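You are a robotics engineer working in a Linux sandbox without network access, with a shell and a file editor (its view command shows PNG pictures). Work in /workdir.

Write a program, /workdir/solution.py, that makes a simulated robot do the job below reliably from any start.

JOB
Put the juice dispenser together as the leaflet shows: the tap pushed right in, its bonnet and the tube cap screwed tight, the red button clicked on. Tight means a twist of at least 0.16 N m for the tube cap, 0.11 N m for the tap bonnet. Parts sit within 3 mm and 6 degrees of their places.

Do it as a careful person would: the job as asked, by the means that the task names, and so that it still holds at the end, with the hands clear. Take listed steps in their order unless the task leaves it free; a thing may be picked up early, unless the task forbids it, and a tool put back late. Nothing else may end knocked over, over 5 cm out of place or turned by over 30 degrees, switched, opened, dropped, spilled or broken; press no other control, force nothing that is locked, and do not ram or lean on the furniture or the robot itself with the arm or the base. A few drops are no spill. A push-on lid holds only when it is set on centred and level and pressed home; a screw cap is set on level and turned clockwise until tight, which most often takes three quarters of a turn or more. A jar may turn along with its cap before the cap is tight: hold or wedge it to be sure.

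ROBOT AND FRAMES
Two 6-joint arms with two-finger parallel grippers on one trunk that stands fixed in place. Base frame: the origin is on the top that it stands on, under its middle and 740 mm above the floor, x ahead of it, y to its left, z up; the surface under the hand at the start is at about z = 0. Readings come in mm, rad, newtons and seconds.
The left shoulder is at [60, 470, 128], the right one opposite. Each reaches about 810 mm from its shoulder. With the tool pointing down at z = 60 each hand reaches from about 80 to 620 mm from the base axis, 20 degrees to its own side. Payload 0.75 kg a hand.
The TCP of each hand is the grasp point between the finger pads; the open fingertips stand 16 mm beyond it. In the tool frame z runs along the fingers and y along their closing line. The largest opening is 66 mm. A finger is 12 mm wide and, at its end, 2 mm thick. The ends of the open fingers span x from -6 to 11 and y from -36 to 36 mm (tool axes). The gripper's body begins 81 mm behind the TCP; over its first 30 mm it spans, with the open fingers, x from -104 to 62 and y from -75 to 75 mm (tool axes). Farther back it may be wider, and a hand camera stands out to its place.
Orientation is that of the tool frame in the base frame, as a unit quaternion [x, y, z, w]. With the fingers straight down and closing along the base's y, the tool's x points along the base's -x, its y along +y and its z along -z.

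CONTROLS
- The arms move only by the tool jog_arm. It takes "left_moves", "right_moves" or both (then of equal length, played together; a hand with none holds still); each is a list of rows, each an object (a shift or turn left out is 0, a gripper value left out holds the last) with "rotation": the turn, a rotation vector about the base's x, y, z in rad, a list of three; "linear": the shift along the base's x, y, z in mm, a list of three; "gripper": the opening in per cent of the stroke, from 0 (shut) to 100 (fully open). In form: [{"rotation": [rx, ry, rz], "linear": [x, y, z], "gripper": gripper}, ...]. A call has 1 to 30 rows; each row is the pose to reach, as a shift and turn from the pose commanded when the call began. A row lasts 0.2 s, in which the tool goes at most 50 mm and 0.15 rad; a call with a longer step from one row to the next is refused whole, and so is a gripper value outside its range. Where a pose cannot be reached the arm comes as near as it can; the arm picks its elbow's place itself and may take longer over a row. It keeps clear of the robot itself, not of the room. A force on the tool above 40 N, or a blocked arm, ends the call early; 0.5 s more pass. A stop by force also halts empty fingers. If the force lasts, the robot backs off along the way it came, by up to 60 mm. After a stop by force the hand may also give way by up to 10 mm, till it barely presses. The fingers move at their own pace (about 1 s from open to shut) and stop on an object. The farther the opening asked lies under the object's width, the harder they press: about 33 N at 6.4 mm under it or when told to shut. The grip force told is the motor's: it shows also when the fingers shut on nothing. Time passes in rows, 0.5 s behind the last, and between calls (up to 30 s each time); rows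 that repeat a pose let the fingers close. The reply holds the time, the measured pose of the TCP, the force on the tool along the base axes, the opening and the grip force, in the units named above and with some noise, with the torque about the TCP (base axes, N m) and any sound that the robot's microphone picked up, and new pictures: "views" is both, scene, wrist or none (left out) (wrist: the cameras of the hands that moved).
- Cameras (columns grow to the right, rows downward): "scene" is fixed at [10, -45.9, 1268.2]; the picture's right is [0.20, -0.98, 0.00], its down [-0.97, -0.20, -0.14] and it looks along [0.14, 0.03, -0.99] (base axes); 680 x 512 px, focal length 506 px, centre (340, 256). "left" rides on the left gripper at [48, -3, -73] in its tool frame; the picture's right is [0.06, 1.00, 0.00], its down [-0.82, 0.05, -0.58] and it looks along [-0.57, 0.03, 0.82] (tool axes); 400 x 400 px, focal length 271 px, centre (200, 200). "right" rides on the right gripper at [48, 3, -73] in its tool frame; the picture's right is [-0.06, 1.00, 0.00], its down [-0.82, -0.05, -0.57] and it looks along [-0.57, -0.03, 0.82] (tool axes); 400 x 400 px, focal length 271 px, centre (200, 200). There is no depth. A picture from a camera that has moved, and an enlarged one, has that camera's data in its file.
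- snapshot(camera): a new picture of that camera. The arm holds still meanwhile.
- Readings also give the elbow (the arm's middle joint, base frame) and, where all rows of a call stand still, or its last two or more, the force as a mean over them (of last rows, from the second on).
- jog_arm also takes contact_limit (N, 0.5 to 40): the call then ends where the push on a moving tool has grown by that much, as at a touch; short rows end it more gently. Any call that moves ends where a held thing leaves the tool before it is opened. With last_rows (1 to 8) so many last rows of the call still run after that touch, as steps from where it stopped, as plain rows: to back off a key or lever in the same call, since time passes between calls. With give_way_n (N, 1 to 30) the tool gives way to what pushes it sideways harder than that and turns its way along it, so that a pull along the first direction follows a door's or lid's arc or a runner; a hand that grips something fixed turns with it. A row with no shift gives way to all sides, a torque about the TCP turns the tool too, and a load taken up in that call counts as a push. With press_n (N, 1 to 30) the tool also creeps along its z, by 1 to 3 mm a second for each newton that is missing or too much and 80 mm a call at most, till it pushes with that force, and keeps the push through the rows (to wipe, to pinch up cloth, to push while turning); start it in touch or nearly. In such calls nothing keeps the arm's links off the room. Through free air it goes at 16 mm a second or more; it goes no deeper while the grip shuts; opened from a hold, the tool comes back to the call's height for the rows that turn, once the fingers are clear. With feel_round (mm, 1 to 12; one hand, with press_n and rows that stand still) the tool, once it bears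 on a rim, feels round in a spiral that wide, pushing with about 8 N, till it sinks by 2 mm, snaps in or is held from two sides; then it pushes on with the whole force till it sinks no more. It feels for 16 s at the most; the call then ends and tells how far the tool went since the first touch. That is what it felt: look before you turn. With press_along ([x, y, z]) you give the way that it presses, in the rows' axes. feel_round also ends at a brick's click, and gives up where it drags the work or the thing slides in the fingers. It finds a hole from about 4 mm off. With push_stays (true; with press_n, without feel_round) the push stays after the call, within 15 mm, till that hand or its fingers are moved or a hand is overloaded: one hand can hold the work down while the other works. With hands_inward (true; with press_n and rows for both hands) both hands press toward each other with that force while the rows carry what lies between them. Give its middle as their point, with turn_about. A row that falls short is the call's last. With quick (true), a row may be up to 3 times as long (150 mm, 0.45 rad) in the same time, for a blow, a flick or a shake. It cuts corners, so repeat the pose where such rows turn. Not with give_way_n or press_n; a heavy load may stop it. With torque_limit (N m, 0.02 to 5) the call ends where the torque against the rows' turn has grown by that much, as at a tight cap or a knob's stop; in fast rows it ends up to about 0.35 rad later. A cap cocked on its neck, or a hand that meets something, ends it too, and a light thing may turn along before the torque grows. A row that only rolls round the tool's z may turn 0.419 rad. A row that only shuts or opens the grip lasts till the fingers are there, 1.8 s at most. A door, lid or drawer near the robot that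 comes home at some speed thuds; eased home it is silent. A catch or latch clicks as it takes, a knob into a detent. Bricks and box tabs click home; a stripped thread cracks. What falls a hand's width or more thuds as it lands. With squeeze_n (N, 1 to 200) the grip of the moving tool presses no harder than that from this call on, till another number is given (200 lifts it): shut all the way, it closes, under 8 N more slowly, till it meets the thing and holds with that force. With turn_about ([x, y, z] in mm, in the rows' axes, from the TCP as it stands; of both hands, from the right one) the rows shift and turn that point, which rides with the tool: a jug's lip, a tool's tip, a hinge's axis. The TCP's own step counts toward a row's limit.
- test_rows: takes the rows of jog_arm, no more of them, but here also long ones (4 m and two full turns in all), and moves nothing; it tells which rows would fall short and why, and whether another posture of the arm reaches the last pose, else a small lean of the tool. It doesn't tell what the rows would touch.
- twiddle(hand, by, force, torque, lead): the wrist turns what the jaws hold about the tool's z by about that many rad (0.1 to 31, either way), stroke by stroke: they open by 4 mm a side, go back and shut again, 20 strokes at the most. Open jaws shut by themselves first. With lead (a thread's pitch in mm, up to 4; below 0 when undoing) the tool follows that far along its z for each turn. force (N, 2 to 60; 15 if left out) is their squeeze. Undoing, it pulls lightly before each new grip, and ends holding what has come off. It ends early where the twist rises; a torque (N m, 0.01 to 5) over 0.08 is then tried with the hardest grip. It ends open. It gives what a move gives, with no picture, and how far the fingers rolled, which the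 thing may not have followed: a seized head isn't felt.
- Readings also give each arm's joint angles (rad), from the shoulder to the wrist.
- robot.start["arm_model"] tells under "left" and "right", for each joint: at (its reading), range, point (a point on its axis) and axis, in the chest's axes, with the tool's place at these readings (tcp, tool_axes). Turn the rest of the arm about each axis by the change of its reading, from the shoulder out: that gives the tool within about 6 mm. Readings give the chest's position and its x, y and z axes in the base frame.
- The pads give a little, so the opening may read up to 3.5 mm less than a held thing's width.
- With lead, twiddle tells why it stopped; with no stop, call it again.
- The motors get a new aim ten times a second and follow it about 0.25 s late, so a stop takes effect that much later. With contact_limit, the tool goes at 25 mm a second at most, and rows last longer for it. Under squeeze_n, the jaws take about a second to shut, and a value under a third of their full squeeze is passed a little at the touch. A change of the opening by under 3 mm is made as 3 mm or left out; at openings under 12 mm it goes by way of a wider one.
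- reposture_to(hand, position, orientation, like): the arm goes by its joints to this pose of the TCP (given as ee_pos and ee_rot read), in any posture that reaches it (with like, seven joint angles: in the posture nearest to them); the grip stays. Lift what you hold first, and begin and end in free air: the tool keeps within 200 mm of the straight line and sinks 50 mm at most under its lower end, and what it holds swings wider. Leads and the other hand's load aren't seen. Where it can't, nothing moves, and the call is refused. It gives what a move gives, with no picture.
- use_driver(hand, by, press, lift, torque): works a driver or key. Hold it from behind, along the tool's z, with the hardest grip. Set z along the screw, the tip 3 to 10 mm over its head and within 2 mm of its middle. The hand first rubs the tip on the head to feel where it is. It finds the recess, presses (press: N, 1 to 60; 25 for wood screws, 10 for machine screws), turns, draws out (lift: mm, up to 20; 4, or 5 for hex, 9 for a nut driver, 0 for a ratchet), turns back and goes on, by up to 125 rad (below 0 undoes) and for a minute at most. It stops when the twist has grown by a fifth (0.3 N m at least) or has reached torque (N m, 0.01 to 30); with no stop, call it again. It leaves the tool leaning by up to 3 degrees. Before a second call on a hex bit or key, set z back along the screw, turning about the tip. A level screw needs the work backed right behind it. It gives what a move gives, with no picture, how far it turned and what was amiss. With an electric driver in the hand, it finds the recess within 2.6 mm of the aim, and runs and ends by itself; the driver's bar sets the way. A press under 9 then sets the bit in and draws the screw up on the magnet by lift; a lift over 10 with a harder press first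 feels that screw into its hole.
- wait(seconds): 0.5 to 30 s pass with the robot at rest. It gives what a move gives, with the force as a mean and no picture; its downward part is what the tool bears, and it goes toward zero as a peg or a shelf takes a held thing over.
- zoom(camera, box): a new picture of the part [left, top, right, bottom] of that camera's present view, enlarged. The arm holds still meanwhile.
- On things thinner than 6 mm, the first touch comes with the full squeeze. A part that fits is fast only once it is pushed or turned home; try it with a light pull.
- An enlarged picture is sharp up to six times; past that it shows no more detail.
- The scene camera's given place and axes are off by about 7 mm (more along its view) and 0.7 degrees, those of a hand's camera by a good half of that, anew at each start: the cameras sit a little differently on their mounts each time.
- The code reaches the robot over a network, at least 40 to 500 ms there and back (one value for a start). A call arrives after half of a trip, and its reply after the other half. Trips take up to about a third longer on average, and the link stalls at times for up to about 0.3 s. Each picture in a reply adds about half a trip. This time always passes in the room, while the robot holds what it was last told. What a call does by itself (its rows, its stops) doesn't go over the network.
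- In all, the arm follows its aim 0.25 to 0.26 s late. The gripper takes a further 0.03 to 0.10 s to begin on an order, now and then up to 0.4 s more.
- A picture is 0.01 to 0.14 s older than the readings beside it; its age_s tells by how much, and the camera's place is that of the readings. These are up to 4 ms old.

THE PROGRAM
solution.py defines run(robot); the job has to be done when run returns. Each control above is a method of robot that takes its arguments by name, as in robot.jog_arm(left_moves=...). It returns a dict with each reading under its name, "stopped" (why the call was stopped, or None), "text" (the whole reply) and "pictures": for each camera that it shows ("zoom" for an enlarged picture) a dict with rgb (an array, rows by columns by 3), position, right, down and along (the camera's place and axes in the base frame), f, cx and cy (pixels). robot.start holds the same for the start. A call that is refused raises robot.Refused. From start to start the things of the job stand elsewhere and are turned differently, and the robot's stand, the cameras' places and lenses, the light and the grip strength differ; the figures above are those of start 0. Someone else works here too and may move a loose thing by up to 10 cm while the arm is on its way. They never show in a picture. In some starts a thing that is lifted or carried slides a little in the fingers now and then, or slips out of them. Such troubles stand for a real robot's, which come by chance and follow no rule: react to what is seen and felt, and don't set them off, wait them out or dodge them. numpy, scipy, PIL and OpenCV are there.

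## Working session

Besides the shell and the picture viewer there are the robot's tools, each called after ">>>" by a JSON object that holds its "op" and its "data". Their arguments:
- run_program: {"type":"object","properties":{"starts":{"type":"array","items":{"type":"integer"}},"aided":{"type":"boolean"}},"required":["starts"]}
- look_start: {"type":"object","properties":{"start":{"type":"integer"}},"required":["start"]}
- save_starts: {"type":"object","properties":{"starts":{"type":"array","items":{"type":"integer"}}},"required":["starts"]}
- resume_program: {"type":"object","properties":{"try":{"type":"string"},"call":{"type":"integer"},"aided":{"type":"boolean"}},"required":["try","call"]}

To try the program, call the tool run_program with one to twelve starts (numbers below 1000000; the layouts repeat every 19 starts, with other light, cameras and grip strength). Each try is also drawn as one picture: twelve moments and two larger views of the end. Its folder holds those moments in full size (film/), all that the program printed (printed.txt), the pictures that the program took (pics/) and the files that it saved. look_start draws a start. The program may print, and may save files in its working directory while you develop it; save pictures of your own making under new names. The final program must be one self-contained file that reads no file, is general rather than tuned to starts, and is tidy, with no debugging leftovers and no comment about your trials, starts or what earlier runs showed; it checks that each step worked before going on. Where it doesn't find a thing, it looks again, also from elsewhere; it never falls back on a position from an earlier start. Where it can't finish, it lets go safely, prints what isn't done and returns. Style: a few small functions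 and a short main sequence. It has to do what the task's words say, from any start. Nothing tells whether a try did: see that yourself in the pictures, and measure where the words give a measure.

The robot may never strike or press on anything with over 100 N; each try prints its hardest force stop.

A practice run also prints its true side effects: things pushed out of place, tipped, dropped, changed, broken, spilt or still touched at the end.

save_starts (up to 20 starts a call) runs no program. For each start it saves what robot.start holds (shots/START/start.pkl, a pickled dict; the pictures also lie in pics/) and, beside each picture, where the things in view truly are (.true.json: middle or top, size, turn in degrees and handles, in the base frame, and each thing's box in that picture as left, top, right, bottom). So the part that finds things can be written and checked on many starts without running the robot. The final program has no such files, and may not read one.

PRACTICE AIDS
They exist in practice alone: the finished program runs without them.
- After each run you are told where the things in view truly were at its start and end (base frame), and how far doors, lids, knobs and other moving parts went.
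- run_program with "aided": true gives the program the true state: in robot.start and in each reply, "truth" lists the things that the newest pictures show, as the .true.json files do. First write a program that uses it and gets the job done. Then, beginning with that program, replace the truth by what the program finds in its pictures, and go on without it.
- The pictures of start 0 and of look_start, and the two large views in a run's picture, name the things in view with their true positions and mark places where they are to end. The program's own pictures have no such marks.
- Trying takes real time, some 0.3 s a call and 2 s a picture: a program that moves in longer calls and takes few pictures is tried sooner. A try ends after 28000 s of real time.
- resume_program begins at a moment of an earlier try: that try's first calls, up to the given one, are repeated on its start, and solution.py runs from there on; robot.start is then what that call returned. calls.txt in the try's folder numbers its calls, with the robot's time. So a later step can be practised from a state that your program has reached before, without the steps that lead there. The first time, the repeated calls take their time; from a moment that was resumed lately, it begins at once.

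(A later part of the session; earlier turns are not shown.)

View /workdir/pics/a.png

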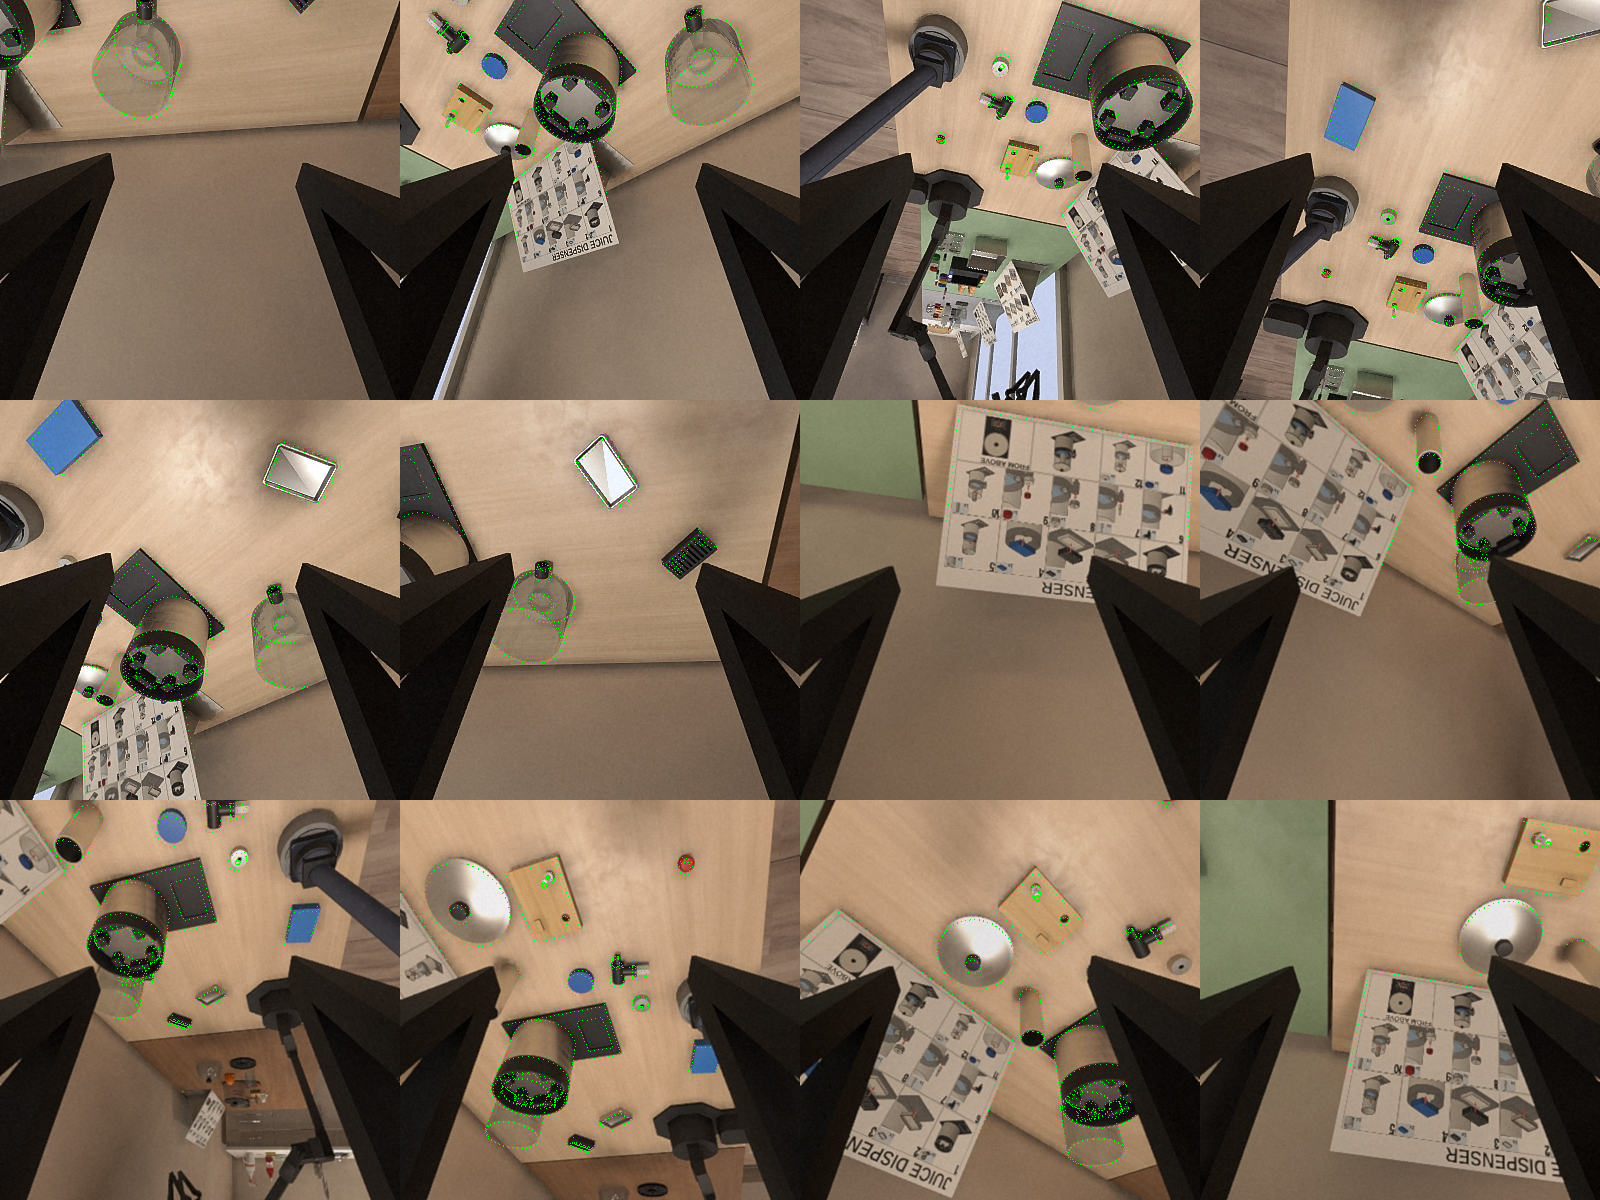

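```bash
cd /workdir; ls; ls src dev; wc -l src/*; cat src/a_geometry.py
```

```text
dev
pics
runs
shots
solution.py
src
start0
tool_a.py
tool_layouts.py
dev:
__pycache__
build.py
dbg.py
dims.py
ex.py
fits.py
kin.py
lay.py
lib0.py
meas.py
plot.py
scenes.py
self1.py
self2.py
sheet.py
showlog.py
sol.py
t1.py
t10.py
t11.py
t2.pkl
t2.py
t3.pkl
t3.py
t4.py
t5.py
t6.py
t7.py
t8.py
t9.py
vis0.py

src:
a_geometry.py
b_parts.py
c_vision.py
d_robot.py
e_handling.py
  255 src/a_geometry.py
   66 src/b_parts.py
  308 src/c_vision.py
  308 src/d_robot.py
  121 src/e_handling.py
 1058 total
"""Assemble the juice dispenser in the order of its leaflet.

Lengths are in mm and angles in rad. Poses are 4x4 matrices in the base frame.
Things are located by fitting edge models to pictures; the same fits calibrate
the arms and the cameras while the job goes on.
"""
import cv2
import numpy as np
from scipy.sparse.csgraph import dijkstra
from scipy.spatial.transform import Rotation

PI = np.pi
X, Y, Z = range(3)


class Trouble(Exception):
    """A step did not work."""


# ---------------------------------------------------------------- poses

def shift(x=0.0, y=0.0, z=0.0):
    pose = np.eye(4)
    pose[:3, 3] = x, y, z
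    return pose


def turn(axis, angle):
    """Rotation about a coordinate axis; an array of angles gives an array of poses."""
    i, j = (axis + 1) % 3, (axis + 2) % 3
    pose = np.tile(np.eye(4), np.shape(angle) + (1, 1))
    pose[..., i, i] = pose[..., j, j] = np.cos(angle)
    pose[..., j, i] = np.sin(angle)
    pose[..., i, j] = -np.sin(angle)
    return pose


inv = np.linalg.inv
norm = np.linalg.norm


def apply(pose, points):
    return points @ np.swapaxes(pose[..., :3, :3], -1, -2) + (pose[..., None, :3, 3] if pose.ndim > 2 else pose[:3, 3])


def to_vector(pose):
    """Shift and rotation vector of a pose."""
    return np.r_[pose[:3, 3], Rotation.from_matrix(pose[:3, :3]).as_rotvec()]


def to_pose(vector):
    pose = shift(*vector[:3])
    pose[:3, :3] = Rotation.from_rotvec(vector[3:]).as_matrix()
    return pose


def nudged(pose, motion):
    """The pose shifted along the base's axes and turned about them at its own origin."""
    return shift(*pose[:3, 3]) @ to_pose(motion) @ shift(*-pose[:3, 3]) @ pose


def adjoint(pose):
    """Carries a small motion from the frame of the pose to its parent frame."""
    rotation = pose[:3, :3]
    return np.block([[rotation, np.cross(pose[:3, 3], rotation.T).T], [np.zeros((3, 3)), rotation]])


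def apart(a, b):
    """Distance and angle between two poses."""
    offset = to_vector(inv(a) @ b)
    return norm(offset[:3]), norm(offset[3:])


def between(a, b, length, angle):
    """Poses on the straight way from a to b, ending with b, no farther apart than given."""
    motion = to_vector(inv(a) @ b)
    count = int(max(norm(motion[:3]) / length, norm(motion[3:]) / angle)) + 1
    return [a @ to_pose(motion * (k + 1) / count) for k in range(count)]


def heading(pose):
    return np.arctan2(pose[1, 0], pose[0, 0])


def circle(count):
    return np.arange(count) * 2 * PI / count


# ---------------------------------------------------------------- arm kinematics

SHOULDER = {1: np.array([60, 470, 128.0]), -1: np.array([60, -470, 128.0])}
UPPER_ARM, FOREARM, HAND = (59.55, 0, 300), 300, 199.7
AXES = (Z, Y, Y, Z, Y, Z)
LOWEST = np.array([-2.9, -1.7, 0.45, -2.9, 0.2, -2.95])
HIGHEST = np.array([2.9, 1.17, 2.9, 2.9, 2.1, 2.95])


def chain(side, q):
    """Frames of the six joints and of the tool; side is 1 for the left arm, -1 for the right."""
    links = (0, 0, 0), UPPER_ARM, (0, 0, FOREARM), (0, 0, 0), (0, 0, 0), (0, 0, HAND)
    pose, frames = shift(*SHOULDER[side]), []
    for j, axis in enumerate(AXES):
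        frames.append(pose @ turn(axis, q[..., j] * (-side if axis == Z else 1)))
        pose = frames[-1] @ shift(*links[j])
    return frames + [pose]


def joints_for(side, pose):
    """Inverse kinematics, not a number where the pose is out of reach."""
    wrist = pose[..., :3, 3] - HAND * pose[..., :3, 2] - SHOULDER[side]
    x, y, z = np.moveaxis(wrist, -1, 0)
    upper, bend = norm(UPPER_ARM), np.arctan2(UPPER_ARM[0], UPPER_ARM[2])
    with np.errstate(invalid='ignore'):
        elbow = np.arccos((x * x + y * y + z * z - upper ** 2 - FOREARM ** 2) / (2 * upper * FOREARM))
    waist = np.arctan2(y, x)
    lean = np.arctan2(np.hypot(x, y), z) - np.arctan2(FOREARM * np.sin(elbow), upper + FOREARM * np.cos(elbow))
    rest = turn(Y, -lean - elbow) @ turn(Z, -waist) @ pose
    return np.stack([-side * waist, lean - bend, elbow + bend,
                     -side * np.arctan2(rest[..., 1, 2], rest[..., 0, 2]),
                     np.arccos(np.clip(rest[..., 2, 2], -1, 1)),
                     -side * np.arctan2(rest[..., 2, 1], -rest[..., 2, 0])], -1)


def slack(q):
    """How far the joints stay from their limits; negative where they cannot be used."""
    return np.nan_to_num(np.minimum(q - LOWEST, HIGHEST - q), nan=-1.0).min(-1)


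# ---------------------------------------------------------------- shapes

class Box:
    """A solid block standing on its centre point; drawn tells which of its edges show."""

    def __init__(self, size, place=np.eye(4), drawn='all'):
        self.half = np.array(size, float) / 2
        self.place, self.drawn, self.solid, self.opaque = place @ shift(z=self.half[Z]), drawn, True, True

    def edges(self, eye, step):
        points, ways = [], []
        for axis in range(3):
            count = max(1, round(2 * self.half[axis] / step))
            for u, v in (-1, -1), (-1, 1), (1, -1), (1, 1):
                edge = np.zeros((count, 3))
                edge[:, axis] = ((np.arange(count) + 0.5) / count * 2 - 1) * 0.95
                edge[:, (axis + 1) % 3], edge[:, (axis + 2) % 3] = u, v
                if self.drawn == 'all' or edge[0, Z] > -1:
                    points.append(edge * self.half)
                    ways.append(np.tile(np.eye(3)[axis], (count, 1)))
        return np.vstack(points), np.vstack(ways)

    def hides(self, eye, rays, grow):
        with np.errstate(all='ignore'):
            a, b = (-self.half - grow - eye) / rays, (self.half + grow - eye) / rays
        return np.maximum(np.minimum(a, b).max(1), 0) < np.minimum(np.maximum(a, b).min(1), 1)

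    def distance(self, points):
        beyond = np.abs(points) - self.half
        return norm(np.maximum(beyond, 0), axis=-1) + np.minimum(beyond.max(-1), 0)


class Tube:
    """A cylinder along z from bottom to top, hollow if it has a bore."""

    def __init__(self, radius, bottom, top, bore=0, place=np.eye(4), drawn='all', opaque=True):
        self.radius, self.bottom, self.top, self.bore = radius, bottom, top, bore
        self.place, self.drawn, self.solid, self.opaque = place, drawn, True, opaque

    def edges(self, eye, step):
        points, ways = [], []
        for radius in filter(None, (self.radius, self.bore)):
            a = circle(max(12, int(2 * PI * radius / step)))
            for z in {'all': (self.bottom, self.top), 'top': (self.top,), 'sides': ()}[self.drawn]:
                points.append(np.c_[radius * np.cos(a), radius * np.sin(a), 0 * a + z])
                ways.append(np.c_[-np.sin(a), np.cos(a), 0 * a])
        count = max(1, int((self.top - self.bottom) / step))
        z = self.bottom + (np.arange(count) + 0.5) / count * (self.top - self.bottom)
        for sign in -1, 1:
            a = np.arctan2(eye[Y], eye[X]) + sign * np.arccos(self.radius / max(norm(eye[:2]), self.radius))
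            points.append(np.c_[0 * z + self.radius * np.cos(a), 0 * z + self.radius * np.sin(a), z])
            ways.append(np.tile([0, 0, 1.0], (count, 1)))
            if norm(eye[:2]) < self.radius + 2:
                points[-1], ways[-1] = points[-1][:0], ways[-1][:0]
        return np.vstack(points), np.vstack(ways)

    def hides(self, eye, rays, grow):
        def within(radius):
            a, b = (rays[:, :2] ** 2).sum(1) + 1e-12, rays[:, :2] @ eye[:2]
            root = np.sqrt(np.maximum(b * b - a * (eye[:2] @ eye[:2] - radius ** 2), 0))
            return (-b - root) / a, (-b + root) / a
        with np.errstate(all='ignore'):
            u, v = (self.bottom - grow - eye[Z]) / rays[:, Z], (self.top + grow - eye[Z]) / rays[:, Z]
        enter, leave = within(self.radius + grow)
        enter = np.maximum(np.maximum(enter, np.minimum(u, v)), 0)
        leave = np.minimum(np.minimum(leave, np.maximum(u, v)), 1)
        first, last = within(max(self.bore - grow, 0))
        return (enter < leave) & ((enter < first) | (leave > last))

    def distance(self, points):
        r, z = norm(points[..., :2], axis=-1), points[..., Z]
        sideways = np.maximum(r - self.radius, self.bore - r) if self.bore else r - self.radius
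        along = np.maximum(z - self.top, self.bottom - z)
        return np.hypot(np.maximum(sideways, 0), np.maximum(along, 0)) + np.minimum(np.maximum(sideways, along), 0)


class Line:
    """Visible edges through the given corners, without a body; dark says that their left side is the darker."""

    def __init__(self, corners, dark=False):
        self.corners, self.dark = np.array(corners, float), dark
        self.place, self.drawn, self.solid, self.opaque = np.eye(4), 'all', False, False

    def edges(self, eye, step):
        points, ways = [], []
        for a, b in zip(self.corners, self.corners[1:]):
            count = max(1, round(norm(b - a) / step))
            points.append(a + (np.arange(count)[:, None] + 0.5) / count * (b - a))
            ways.append(np.tile((b - a) / norm(b - a), (count, 1)))
        return np.vstack(points), np.vstack(ways)


def rectangle(width, depth, z, x=0.0, y=0.0, dark=False):
    return Line([(x + u * width / 2, y + v * depth / 2, z) for u, v in ((-1, -1), (1, -1), (1, 1), (-1, 1), (-1, -1))], dark)


def ring(radius, z, dark=False):
    return Line([(radius * np.cos(a), radius * np.sin(a), z) for a in np.linspace(0, 2 * PI, 13 + int(2 * radius))], dark)


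def hidden(model, eye, points, grow=-0.15):
    """Which points the model hides from the eye, all in the model's frame."""
    result = np.zeros(len(points), bool)
    for shape in model:
        if shape.opaque:
            into = inv(shape.place)
            origin = apply(into, eye)
            result |= shape.hides(origin, apply(into, points) - origin, grow)
    return result


def outline(model, eye, step):
    """Points on the edges that the eye sees, the directions of these edges, and which have a dark side."""
    points, ways, dark = [], [], []
    for shape in model:
        if shape.drawn:
            p, w = shape.edges(apply(inv(shape.place), eye), step)
            points.append(apply(shape.place, p))
            ways.append(w @ shape.place[:3, :3].T)
            dark += [getattr(shape, 'dark', False)] * len(p)
    points, ways = np.vstack(points), np.vstack(ways)
    seen = ~hidden(model, eye, points)
    return points[seen], ways[seen], np.array(dark)[seen]


def distance(model, pose, points):
    return np.min([s.distance(apply(inv(pose @ s.place), points)) for s in model if s.solid], axis=0)
```

```bash
cd /workdir; cat src/b_parts.py
```

```text
# ---------------------------------------------------------------- the parts
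# A part's origin is the middle of its foot. The stand's lies under its column and
# the tap's where its two axes cross. The front of stand, tank and tap is their -y.

ALONG_Y = turn(X, -PI / 2)
LEANING = shift(y=-96.5) @ turn(X, -PI / 6)
HEXAGON = [np.array([np.cos(a), 0, np.sin(a)]) for a in np.arange(7) * PI / 3 + PI / 6]
SPIGOT_HEIGHT, TAP_OUT = 22.0, 121.5
MODELS = {
    'stand': [Box((148, 236, 10), shift(y=-44.3), 'top'), Tube(71, 10, 112), Tube(71, 112, 147, 67, drawn='top'),
              ring(66.9, 112.1), rectangle(93, 57, 10, y=-TAP_OUT)]
    + [Box((21.2, 16.2, 23), shift(x, y, 112)) for x in (-28.9, 28.9) for y in (-37.4, 37.4)]
    + [Box((10.8, 43, 23), shift(x, 0, 112)) for x in (-54.1, 54.1)],
    'pan': [Box((90, 56, 3), drawn=None), rectangle(90, 56, 15.5), rectangle(85, 51, 15.5)]
    + [Box((90, 2.5, 15), shift(y=y), None) for y in (-26.7, 26.7)]
    + [Box((2.5, 56, 15), shift(x=x), None) for x in (-43.7, 43.7)],
    'grid': [Box((80, 46, 21), drawn='top')] + [rectangle(4.2, 35, 21, x, dark=True) for x in range(-32, 33, 8)],
    'block': [Box((95, 56, 21), drawn='top')],
    'tank': [Tube(65, 0, 120, 62, drawn='top', opaque=False), Tube(65, 0, 3, opaque=False),
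             Tube(25.3, 3, 21, 21.1, drawn='top', opaque=False),
             Tube(12.9, -87.3, -63, place=shift(z=SPIGOT_HEIGHT) @ ALONG_Y),
             Line([9.9 * c + (0, -87.4, SPIGOT_HEIGHT) for c in HEXAGON], dark=True)],
    'tap': [Tube(12, -16, 22.5), ring(8.3, 23), Tube(5.8, -32, -16), Tube(9.5, 8, 29, place=ALONG_Y), Tube(12.3, 29, 34, place=ALONG_Y),
            Tube(8, 34, 55, place=ALONG_Y, drawn=None), Line([9.3 * c + (0, 54.5, 0) for c in HEXAGON])]
    + [Line([9.3 * c + (0, y, 0) for y in (35, 54)]) for c in HEXAGON[:6]],
    'plunger': [Tube(6.1, 0, 24), Tube(3.5, 24, 49.4), ring(2.8, 50.2)],
    'bonnet': [Tube(16.2, 0, 15.3), ring(4.3, 16)],
    'button': [Tube(11, 0, 13), Tube(8, 13, 16, drawn='top')],
    'tube': [Tube(20, 0, 120, 18.3)],
    'cap': [Tube(24.15, 0, 15.8)],
    'lid': [Tube(67, 7.8, 10), Tube(45, 0, 18, drawn=None), Tube(20, 18, 28, drawn=None, opaque=False), Tube(12.7, 32.5, 46.2)],
    'holder': [Box((110, 80, 22), drawn='top'), Tube(6.6, 21, 22.05, place=shift(-30, -21), drawn='top'),
               Box((20, 8, 7), shift(-28, 27, 22), None)],
    'leaflet': [Box((420, 4, 306), LEANING @ shift(y=2), None), Box((420, 130, 100), shift(y=31), None),
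                Line(apply(LEANING, np.array([(-210, 0, 200), (-210, 0, 0), (210, 0, 0), (210, 0, 200)])))],
    'pole': [Tube(50, 0, 60), Tube(25, 0, 1300)],
}
CLARITY = {'tank': 0.45}


def dots(width, depth, z, y=0.0, count=4):
    u, v = np.meshgrid(np.linspace(-0.5, 0.5, count), np.linspace(-0.5, 0.5, count))
    return np.c_[width * u.ravel(), depth * v.ravel() + y, np.full(u.size, z)]


# What is looked for on the table, in this order: into how many turns it is tried, and where it shows which colour.
LOOKS = {
    'stand': (circle(90), {'dark': dots(125, 60, 10, -TAP_OUT), 'pale': dots(70, 40, 112)}),
    'leaflet': (np.radians(np.arange(-110, -69)), {'pale': apply(LEANING @ turn(X, PI / 2), dots(400, 80, 0, 50, 6))}),
    'lid': ([0], {'dark': dots(12, 12, 46), 'grey': dots(80, 80, 15, count=2)}),
    'block': (circle(48)[:24], {'blue': dots(82, 44, 21)}),
    'holder': (circle(60), {'wood': dots(96, 66, 22), 'dark': dots(3, 3, 22, -21, 2) + (-30, 0, 0)}),
    'tank': (circle(48), {'dark': dots(12, 10, 30, -77)}),
    'grid': (circle(48)[:24], {'dark': dots(70, 36, 21)}),
    'pan': (circle(48)[:24], {'grey': dots(66, 32, 3)}),
    'cap': ([0], {'blue': dots(26, 26, 16)}),
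    'tube': ([0], {'dark': dots(20, 20, 120)}),
    'tap': (circle(36), {'dark': np.array([(-9, 0, -12), (-9, 0, 4), (-9, 0, 18), (-8, 18, 0), (-4, 0, -26)]),
                         'grey': np.array([(-7, 41, 0), (-7, 49, 0)])}),
    'button': ([0], {'red': dots(10, 10, 16)}),
    'bonnet': ([0], {'pale': dots(15, 15, 15, count=2)}),
}
# How a thing lies on the table, where it does not stand on its foot.
LYING = {'tap': shift(z=12.2) @ turn(Y, PI / 2)}
```

```bash
cd /workdir; cat src/c_vision.py
```

```text
# ---------------------------------------------------------------- pictures

class View:
    """A picture with its camera data. Hand pictures know the arm's joints and mask its fingers."""

    def __init__(self, picture, arm=None):
        self.rgb, self.f = picture['rgb'], picture['f']
        self.centre = np.array([picture['cx'], picture['cy']]) - 0.5
        self.size = np.array(self.rgb.shape[1::-1])
        self.image = cv2.GaussianBlur(16 * np.sqrt(self.rgb.astype(np.float32) + 8), (0, 0), 0.7)
        u, _, v = np.linalg.svd(np.c_[picture['right'], picture['down'], picture['along']])
        self.mount = shift(*picture['position'])
        self.mount[:3, :3] = u @ v
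        self.arm, self.blockers, self.maps = arm, [], None
        self.mask = np.zeros(self.rgb.shape[:2], np.uint8)
        if arm:
            self.q, self.mount = arm.q, inv(arm.reading) @ self.mount

    def pixels(self, points):
        return self.centre + self.f * points[..., :2] / np.maximum(points[..., 2:], 1)

    def rays(self, pixels):
        return np.concatenate([(pixels - self.centre) / self.f, np.ones_like(pixels[..., :1])], -1)

    def cover(self, points):
        """Masks the convex body with these corners, given in the camera's frame."""
        corners = np.clip(self.pixels(points), -1e4, 1e4).astype(np.int32)
        cv2.fillConvexPoly(self.mask, cv2.convexHull(corners), 1)

    def shows(self, points):
        """Which points, in the camera's frame, are in the picture and behind nothing known."""
        uv = self.pixels(points)
        ok = (points[:, Z] > 10) & (uv > 2).all(1) & (uv < self.size - 3).all(1)
        ok[ok] = self.mask[uv[ok, 1].astype(int), uv[ok, 0].astype(int)] == 0
        for model, pose in self.blockers:
            into = inv(pose)
            ok[ok] = ~hidden(model, into[:3, 3], apply(into, points[ok]), 0.3)
        return ok

    def project(self, model, pose, spacing=4):
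        """A model's edge points that show: in its own frame, in the camera's and in the picture, with their normals."""
        own, ways, dark = outline(model, inv(pose)[:3, 3], spacing * max(norm(pose[:3, 3]), 60) / self.f)
        points = apply(pose, own)
        uv, ok = self.pixels(points), self.shows(points)
        along = self.pixels(points + 0.1 * ways @ pose[:3, :3].T) - uv
        normals = along[:, ::-1] * (-1, 1) / (norm(along, axis=1, keepdims=True) + 1e-12)
        return own[ok], points[ok], uv[ok], normals[ok], dark[ok]

    def sample(self, uv):
        uv = uv.astype(np.float32)
        return cv2.remap(self.image, uv[..., 0], uv[..., 1], cv2.INTER_LINEAR, borderMode=cv2.BORDER_REPLICATE)

    def nearest_edges(self, uv, normals, dark, reach):
        """For each point the offset to the likeliest edge along its normal, and a weight."""
        steps = np.arange(-reach - 1, reach + 1.01, 0.5)
        across = uv[:, None] + steps[:, None] * normals[:, None]
        along = normals[:, None, ::-1] * (1, -1)
        profile = np.mean([self.sample(across + k * along) for k in (-1.5, 0, 1.5)], axis=0)
        rise = profile[:, 2:] - profile[:, :-2]
        slope = norm(rise, axis=2) * ~(dark[:, None] & (rise.sum(2) < 0))
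        before, here, after = slope[:, :-2], slope[:, 1:-1], slope[:, 2:]
        merit = ((here >= before) & (here > after)) * here / (here + 12) * np.exp(-1.4 * (steps[2:-2] / reach) ** 2)
        best = np.arange(len(uv)), merit.argmax(1)
        a, b, c = before[best], here[best], after[best]
        offset = steps[2:-2][best[1]] + 0.5 * np.clip(0.5 * (a - c) / np.minimum(a - 2 * b + c, -1e-6), -0.5, 0.5)
        return offset, (merit[best] > 0) * b * b / (b * b + 36)


def edge_maps(image, blur):
    """How clearly each pixel lies on an edge whose normal has one of eight directions."""
    gx, gy = cv2.Sobel(image, cv2.CV_32F, 1, 0) / 8, cv2.Sobel(image, cv2.CV_32F, 0, 1) / 8
    xx, xy, yy = (gx * gx).sum(2), (gx * gy).sum(2), (gy * gy).sum(2)
    maps = []
    for a in circle(16)[:8]:
        energy = np.float32(np.cos(a) ** 2 * xx + np.sin(2 * a) * xy + np.sin(a) ** 2 * yy)
        clear = (energy / (xx + yy + 1e-3)) ** 4 * energy / (energy + 50)
        maps.append(cv2.GaussianBlur(cv2.dilate(clear, np.ones((3, 3))), (0, 0), blur))
    return maps


def direction_bins(normals):
    return np.round(np.arctan2(normals[:, 1], normals[:, 0]) * 8 / PI).astype(int) % 8


def peaks(scores, count, spacing):
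    scores = scores.copy()
    for _ in range(count):
        v, u = np.unravel_index(scores.argmax(), scores.shape)
        yield u, v, scores[v, u]
        scores[max(0, v - spacing):v + spacing + 1, max(0, u - spacing):u + spacing + 1] = -np.inf


def likely_shifts(view, model, pose, radius):
    """The picture shifts within the radius at which the model's outline matches best."""
    _, _, uv, normals, _ = view.project(model, pose, 6)
    if view.maps is None:
        view.maps = [np.where(view.mask, 0.15, m) for m in edge_maps(view.image, 1.5)]
    maps = [np.pad(m, radius, constant_values=0.15) for m in view.maps]
    scores = np.zeros((2 * radius + 1, 2 * radius + 1))
    for (u, v), k in zip(np.round(uv).astype(int), direction_bins(normals)):
        scores += maps[k][v:v + 2 * radius + 1, u:u + 2 * radius + 1]
    return [np.array([u, v]) - radius for u, v, _ in peaks(scores, 3, 4)]


SIZE_ERROR = 0.2


class Fit:
    """A model's pose in the camera's frame, refined on the picture's edges from an uncertain guess."""

    def __init__(self, view, model, guess, covariance, reach, jump=None):
        self.pose, self.score, self.count, self.settled = guess, 0.0, 0, False
        prior = inv(covariance)
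        for radius in [r for r in (12, 9, 7, 5, 4, 3) if r <= reach] + [2.5, 2, 1.5]:
            own, points, uv, normals, dark = view.project(model, self.pose)
            if len(uv) < 10:
                return
            slope = np.c_[normals, -(normals * points[:, :2]).sum(1) / points[:, Z]] * view.f / points[:, Z:]
            slope = slope @ self.pose[:3, :3]
            jacobian = np.c_[slope, np.cross(own, slope)]
            if jump is None:
                offset, weight = view.nearest_edges(uv, normals, dark, radius)
            else:
                offset, weight, jump = normals @ jump, np.full(len(uv), 0.03), None
            misfit = offset * (weight[0] != 0.03)
            depth = np.r_[own.mean(0) - inv(self.pose)[:3, 3], 0, 0, 0] * SIZE_ERROR / norm(own.std(0))
            for _ in range(4):
                weighted = jacobian.T * (weight / (1 + (misfit / (0.4 * radius)) ** 2) ** 2)
                damped = np.linalg.solve(np.eye(6) + weighted @ jacobian @ np.outer(depth, depth), weighted)
                information, pull = damped @ jacobian, damped @ offset
                step = np.linalg.solve(information + prior, pull - prior @ to_vector(inv(guess) @ self.pose))
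                misfit = offset - jacobian @ step
            self.pose = self.pose @ to_pose(step)
        self.information, self.pull = information, pull - information @ step
        self.count, self.score = len(uv), float(np.mean(weight * np.exp(-misfit ** 2)))
        error = to_vector(inv(guess) @ self.pose)
        self.surprise = float(np.sqrt(error @ prior @ error))


def best_fit(view, model, guess, covariance):
    """Fits the model, searching as widely as the covariance of the guess calls for."""
    spread = guess[:3, :3] @ covariance[:3, :3] @ guess[:3, :3].T
    radius = int(3 * np.sqrt(spread[X, X] + spread[Y, Y]) * view.f / max(guess[Z, 3], 50))
    fits = [Fit(view, model, guess, covariance, radius)]
    if radius > 5:
        fits += [Fit(view, model, guess, covariance, radius / 3 + 3, jump)
                 for jump in likely_shifts(view, model, guess, min(radius, 90))]
    return max(fits, key=lambda fit: fit.score and fit.score - 0.002 * fit.surprise ** 2)


# ---------------------------------------------------------------- searching the table

TABLE = np.array([(-90, -620), (720, 620)])


def colour_maps(rgb, table):
    """How clearly each pixel has each colour, judged against the colour of the table."""
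    r, g, b = np.moveaxis(np.log((rgb + np.float32(8)) / np.float32(table + 8)), -1, 0)
    grey = np.minimum(2 * (b - r) - 0.14, 0.7 - (b - r))
    cues = {'blue': b - r - 0.6, 'red': r - g - 0.35, 'dark': np.minimum(-g - 0.45, 0.6 - np.abs(b - r)),
            'grey': np.minimum(grey, g + 0.55), 'pale': np.minimum(grey, g + 0.2), 'wood': np.minimum(2 * (r - b) - 0.18, g + 0.4)}
    return {name: np.clip(0.5 + 4 * cue, 0, 1) for name, cue in cues.items()}


class Overhead:
    """A view redrawn from straight above, in layers for the heights at which a thing's edges lie."""
    CELL, STOREY = 2.0, 16.0

    def __init__(self, view, camera):
        self.view, self.camera, self.layers = view, camera, {}
        self.ground = np.stack(np.meshgrid(*(np.arange(*span, self.CELL) for span in TABLE.T)), -1)
        rgb, seen = self.redraw(view.rgb, 0)
        self.table, self.middle = np.median(rgb[seen], axis=0), self.ground[seen].mean(0)

    def redraw(self, image, z):
        points = apply(inv(self.camera), np.pad(self.ground, ((0, 0), (0, 0), (0, 1)), constant_values=z))
        uv = self.view.pixels(points).astype(np.float32)
        seen = cv2.remap(1 - self.view.mask, uv, None, cv2.INTER_NEAREST) > 0
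        return cv2.remap(image, uv, None, cv2.INTER_LINEAR, borderMode=cv2.BORDER_REPLICATE), seen

    def layer(self, storey):
        if storey not in self.layers:
            image, seen = self.redraw(self.view.image, storey * self.STOREY)
            maps = {**dict(enumerate(edge_maps(image, 1.0))), **colour_maps((image / 16) ** 2 - 8, self.table)}
            self.layers[storey] = {key: np.pad(plane * seen, 130) for key, plane in maps.items()}
        return self.layers[storey]

    def gather(self, keys, points):
        """For each spot of the table the mean of the named maps at these offsets from it."""
        rows, columns = self.ground.shape[:2]
        storeys = np.round(points[:, Z] / self.STOREY).astype(int)
        slant = (self.camera[:2, 3] - self.middle) / self.camera[Z, 3]
        cells = np.round((points[:, :2] + np.outer(storeys * self.STOREY - points[:, Z], slant)) / self.CELL).astype(int) + 130
        total = np.zeros((rows, columns), np.float32)
        for key, storey, (u, v) in zip(keys, storeys, cells):
            total += self.layer(storey)[key][v:v + rows, u:u + columns]
        return total / len(points)

    def candidates(self, name, allowed):
        """The likeliest poses of a thing on the allowed spots."""
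        (yaws, colours), scores = LOOKS[name], []
        poses = turn(Z, np.array(yaws, float)) @ LYING.get(name, np.eye(4))
        for pose in poses:
            eye = apply(inv(shift(*self.middle) @ pose), self.camera[:3, 3])
            points, ways, _ = outline(MODELS[name], eye, 3 + EXTENT[name] / 12)
            points, ways = apply(pose, points), ways @ pose[:3, :3].T
            level = np.abs(ways[:, Z]) < 0.9
            edges = self.gather(direction_bins(ways[level, 1::-1] * (1, -1)), points[level])
            tint = np.mean([self.gather([colour] * len(at), apply(pose, at)) for colour, at in colours.items()], axis=0)
            scores.append(edges * (0.3 + tint) * allowed)
        scores = np.array(scores)
        return [shift(*self.ground[v, u]) @ poses[scores[:, v, u].argmax()] for u, v, _ in peaks(scores.max(0), 4, 8)]

    def tint(self, name, pose):
        """How well the colours fit a thing at this pose."""
        shares = []
        for colour, at in LOOKS[name][1].items():
            image = self.view.sample(self.view.pixels(apply(inv(self.camera) @ pose, at))[None])
            shares.append(colour_maps((image / 16) ** 2 - 8, self.table)[colour].mean())
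        return np.mean(shares)


# ---------------------------------------------------------------- calibration

def spread(sideways, up, tilt, yaw):
    """Covariance of a pose in its own frame."""
    return np.diag(np.square([sideways, sideways, up, tilt, tilt, yaw]))


class Survey:
    """Least squares over all sightings for joint offsets, camera mounts and resting things.

    The unknowns are six joint offsets and six mount errors for each arm, six errors
    of the scene camera, and six more for each place at which a thing has rested.
    """
    ARM = [0.02, 0.02, 0.02, 0.06, 0.05, 0.01] + [4] * 3 + [0.007] * 3
    SIGMA = np.array(2 * ARM + [7, 7, 12] + [0.012] * 3)
    CAMERA_NOISE, MODEL_NOISE = spread(0.5, 0.5, 0.002, 0.002), spread(0.2, 0.5, 0.004, 0.003)

    def __init__(self):
        self.errors, self.covariance = np.zeros(30), np.diag(self.SIGMA ** 2)
        self.places, self.priors, self.sightings = [], [], []

    def offsets(self, side):
        return self.errors[6 - 6 * side:][:6]

    def mount(self, view):
        return view.mount @ to_pose(self.errors[12 - 6 * view.arm.side if view.arm else 24:][:6])

    def camera(self, view):
        """The camera's pose, and how it moves with the thirty calibration errors."""
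        jacobian = np.zeros((6, 30))
        if not view.arm:
            jacobian[:, 24:] = np.eye(6)
            return self.mount(view), jacobian
        side, first = view.arm.side, 6 - 6 * view.arm.side
        frames = chain(side, view.q + self.offsets(side))
        pose = frames[-1] @ self.mount(view)
        for j, axis in enumerate(AXES):
            jacobian[:, first + j] = adjoint(inv(pose) @ frames[j])[:, 3 + axis] * (-side if axis == Z else 1)
        jacobian[:, first + 6:first + 12] = np.eye(6)
        return pose, jacobian

    def add_place(self, pose, covariance):
        self.places.append(pose)
        self.priors.append((pose, inv(covariance)))
        self.covariance = np.pad(self.covariance, (0, 6))
        self.covariance[-6:, -6:] = covariance
        return len(self.places) - 1

    def linearise(self, view, place):
        """A place as the camera should see it, its unknowns, its Jacobian and the noise left over."""
        camera, jacobian = self.camera(view)
        pose = inv(camera) @ self.places[place]
        carry = adjoint(inv(pose))
        unknowns = np.r_[0:30, 30 + 6 * place:36 + 6 * place]
        noise = carry @ self.CAMERA_NOISE @ carry.T + self.MODEL_NOISE
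        return pose, unknowns, np.c_[-carry @ jacobian, np.eye(6)], noise

    def predict(self, view, place):
        pose, unknowns, jacobian, noise = self.linearise(view, place)
        return pose, jacobian @ self.covariance[np.ix_(unknowns, unknowns)] @ jacobian.T + noise

    def add(self, view, place, fit):
        self.sightings.append((view, place, fit))

    def solve(self):
        for _ in range(2):
            size = len(self.covariance)
            normal, pull = np.zeros((size, size)), np.zeros(size)
            normal[:30, :30], pull[:30] = np.diag(self.SIGMA ** -2), -self.errors / self.SIGMA ** 2
            for k, (pose, weight) in enumerate(self.priors):
                own = slice(30 + 6 * k, 36 + 6 * k)
                normal[own, own], pull[own] = weight, -weight @ to_vector(inv(pose) @ self.places[k])
            for view, place, fit in self.sightings:
                pose, unknowns, jacobian, noise = self.linearise(view, place)
                damp = inv(np.eye(6) + fit.information @ noise)
                weight, error = damp @ fit.information, to_vector(inv(pose) @ fit.pose)
                trust = 1 / (1 + error @ weight @ error / 15) if fit.settled else 1
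                normal[np.ix_(unknowns, unknowns)] += trust * jacobian.T @ weight @ jacobian
                pull[unknowns] += trust * jacobian.T @ (weight @ error + damp @ fit.pull)
                fit.settled = True
            self.covariance = inv(normal)
            step = self.covariance @ pull
            self.errors += step[:30]
            self.places = [pose @ to_pose(d) for pose, d in zip(self.places, step[30:].reshape(-1, 6))]
```

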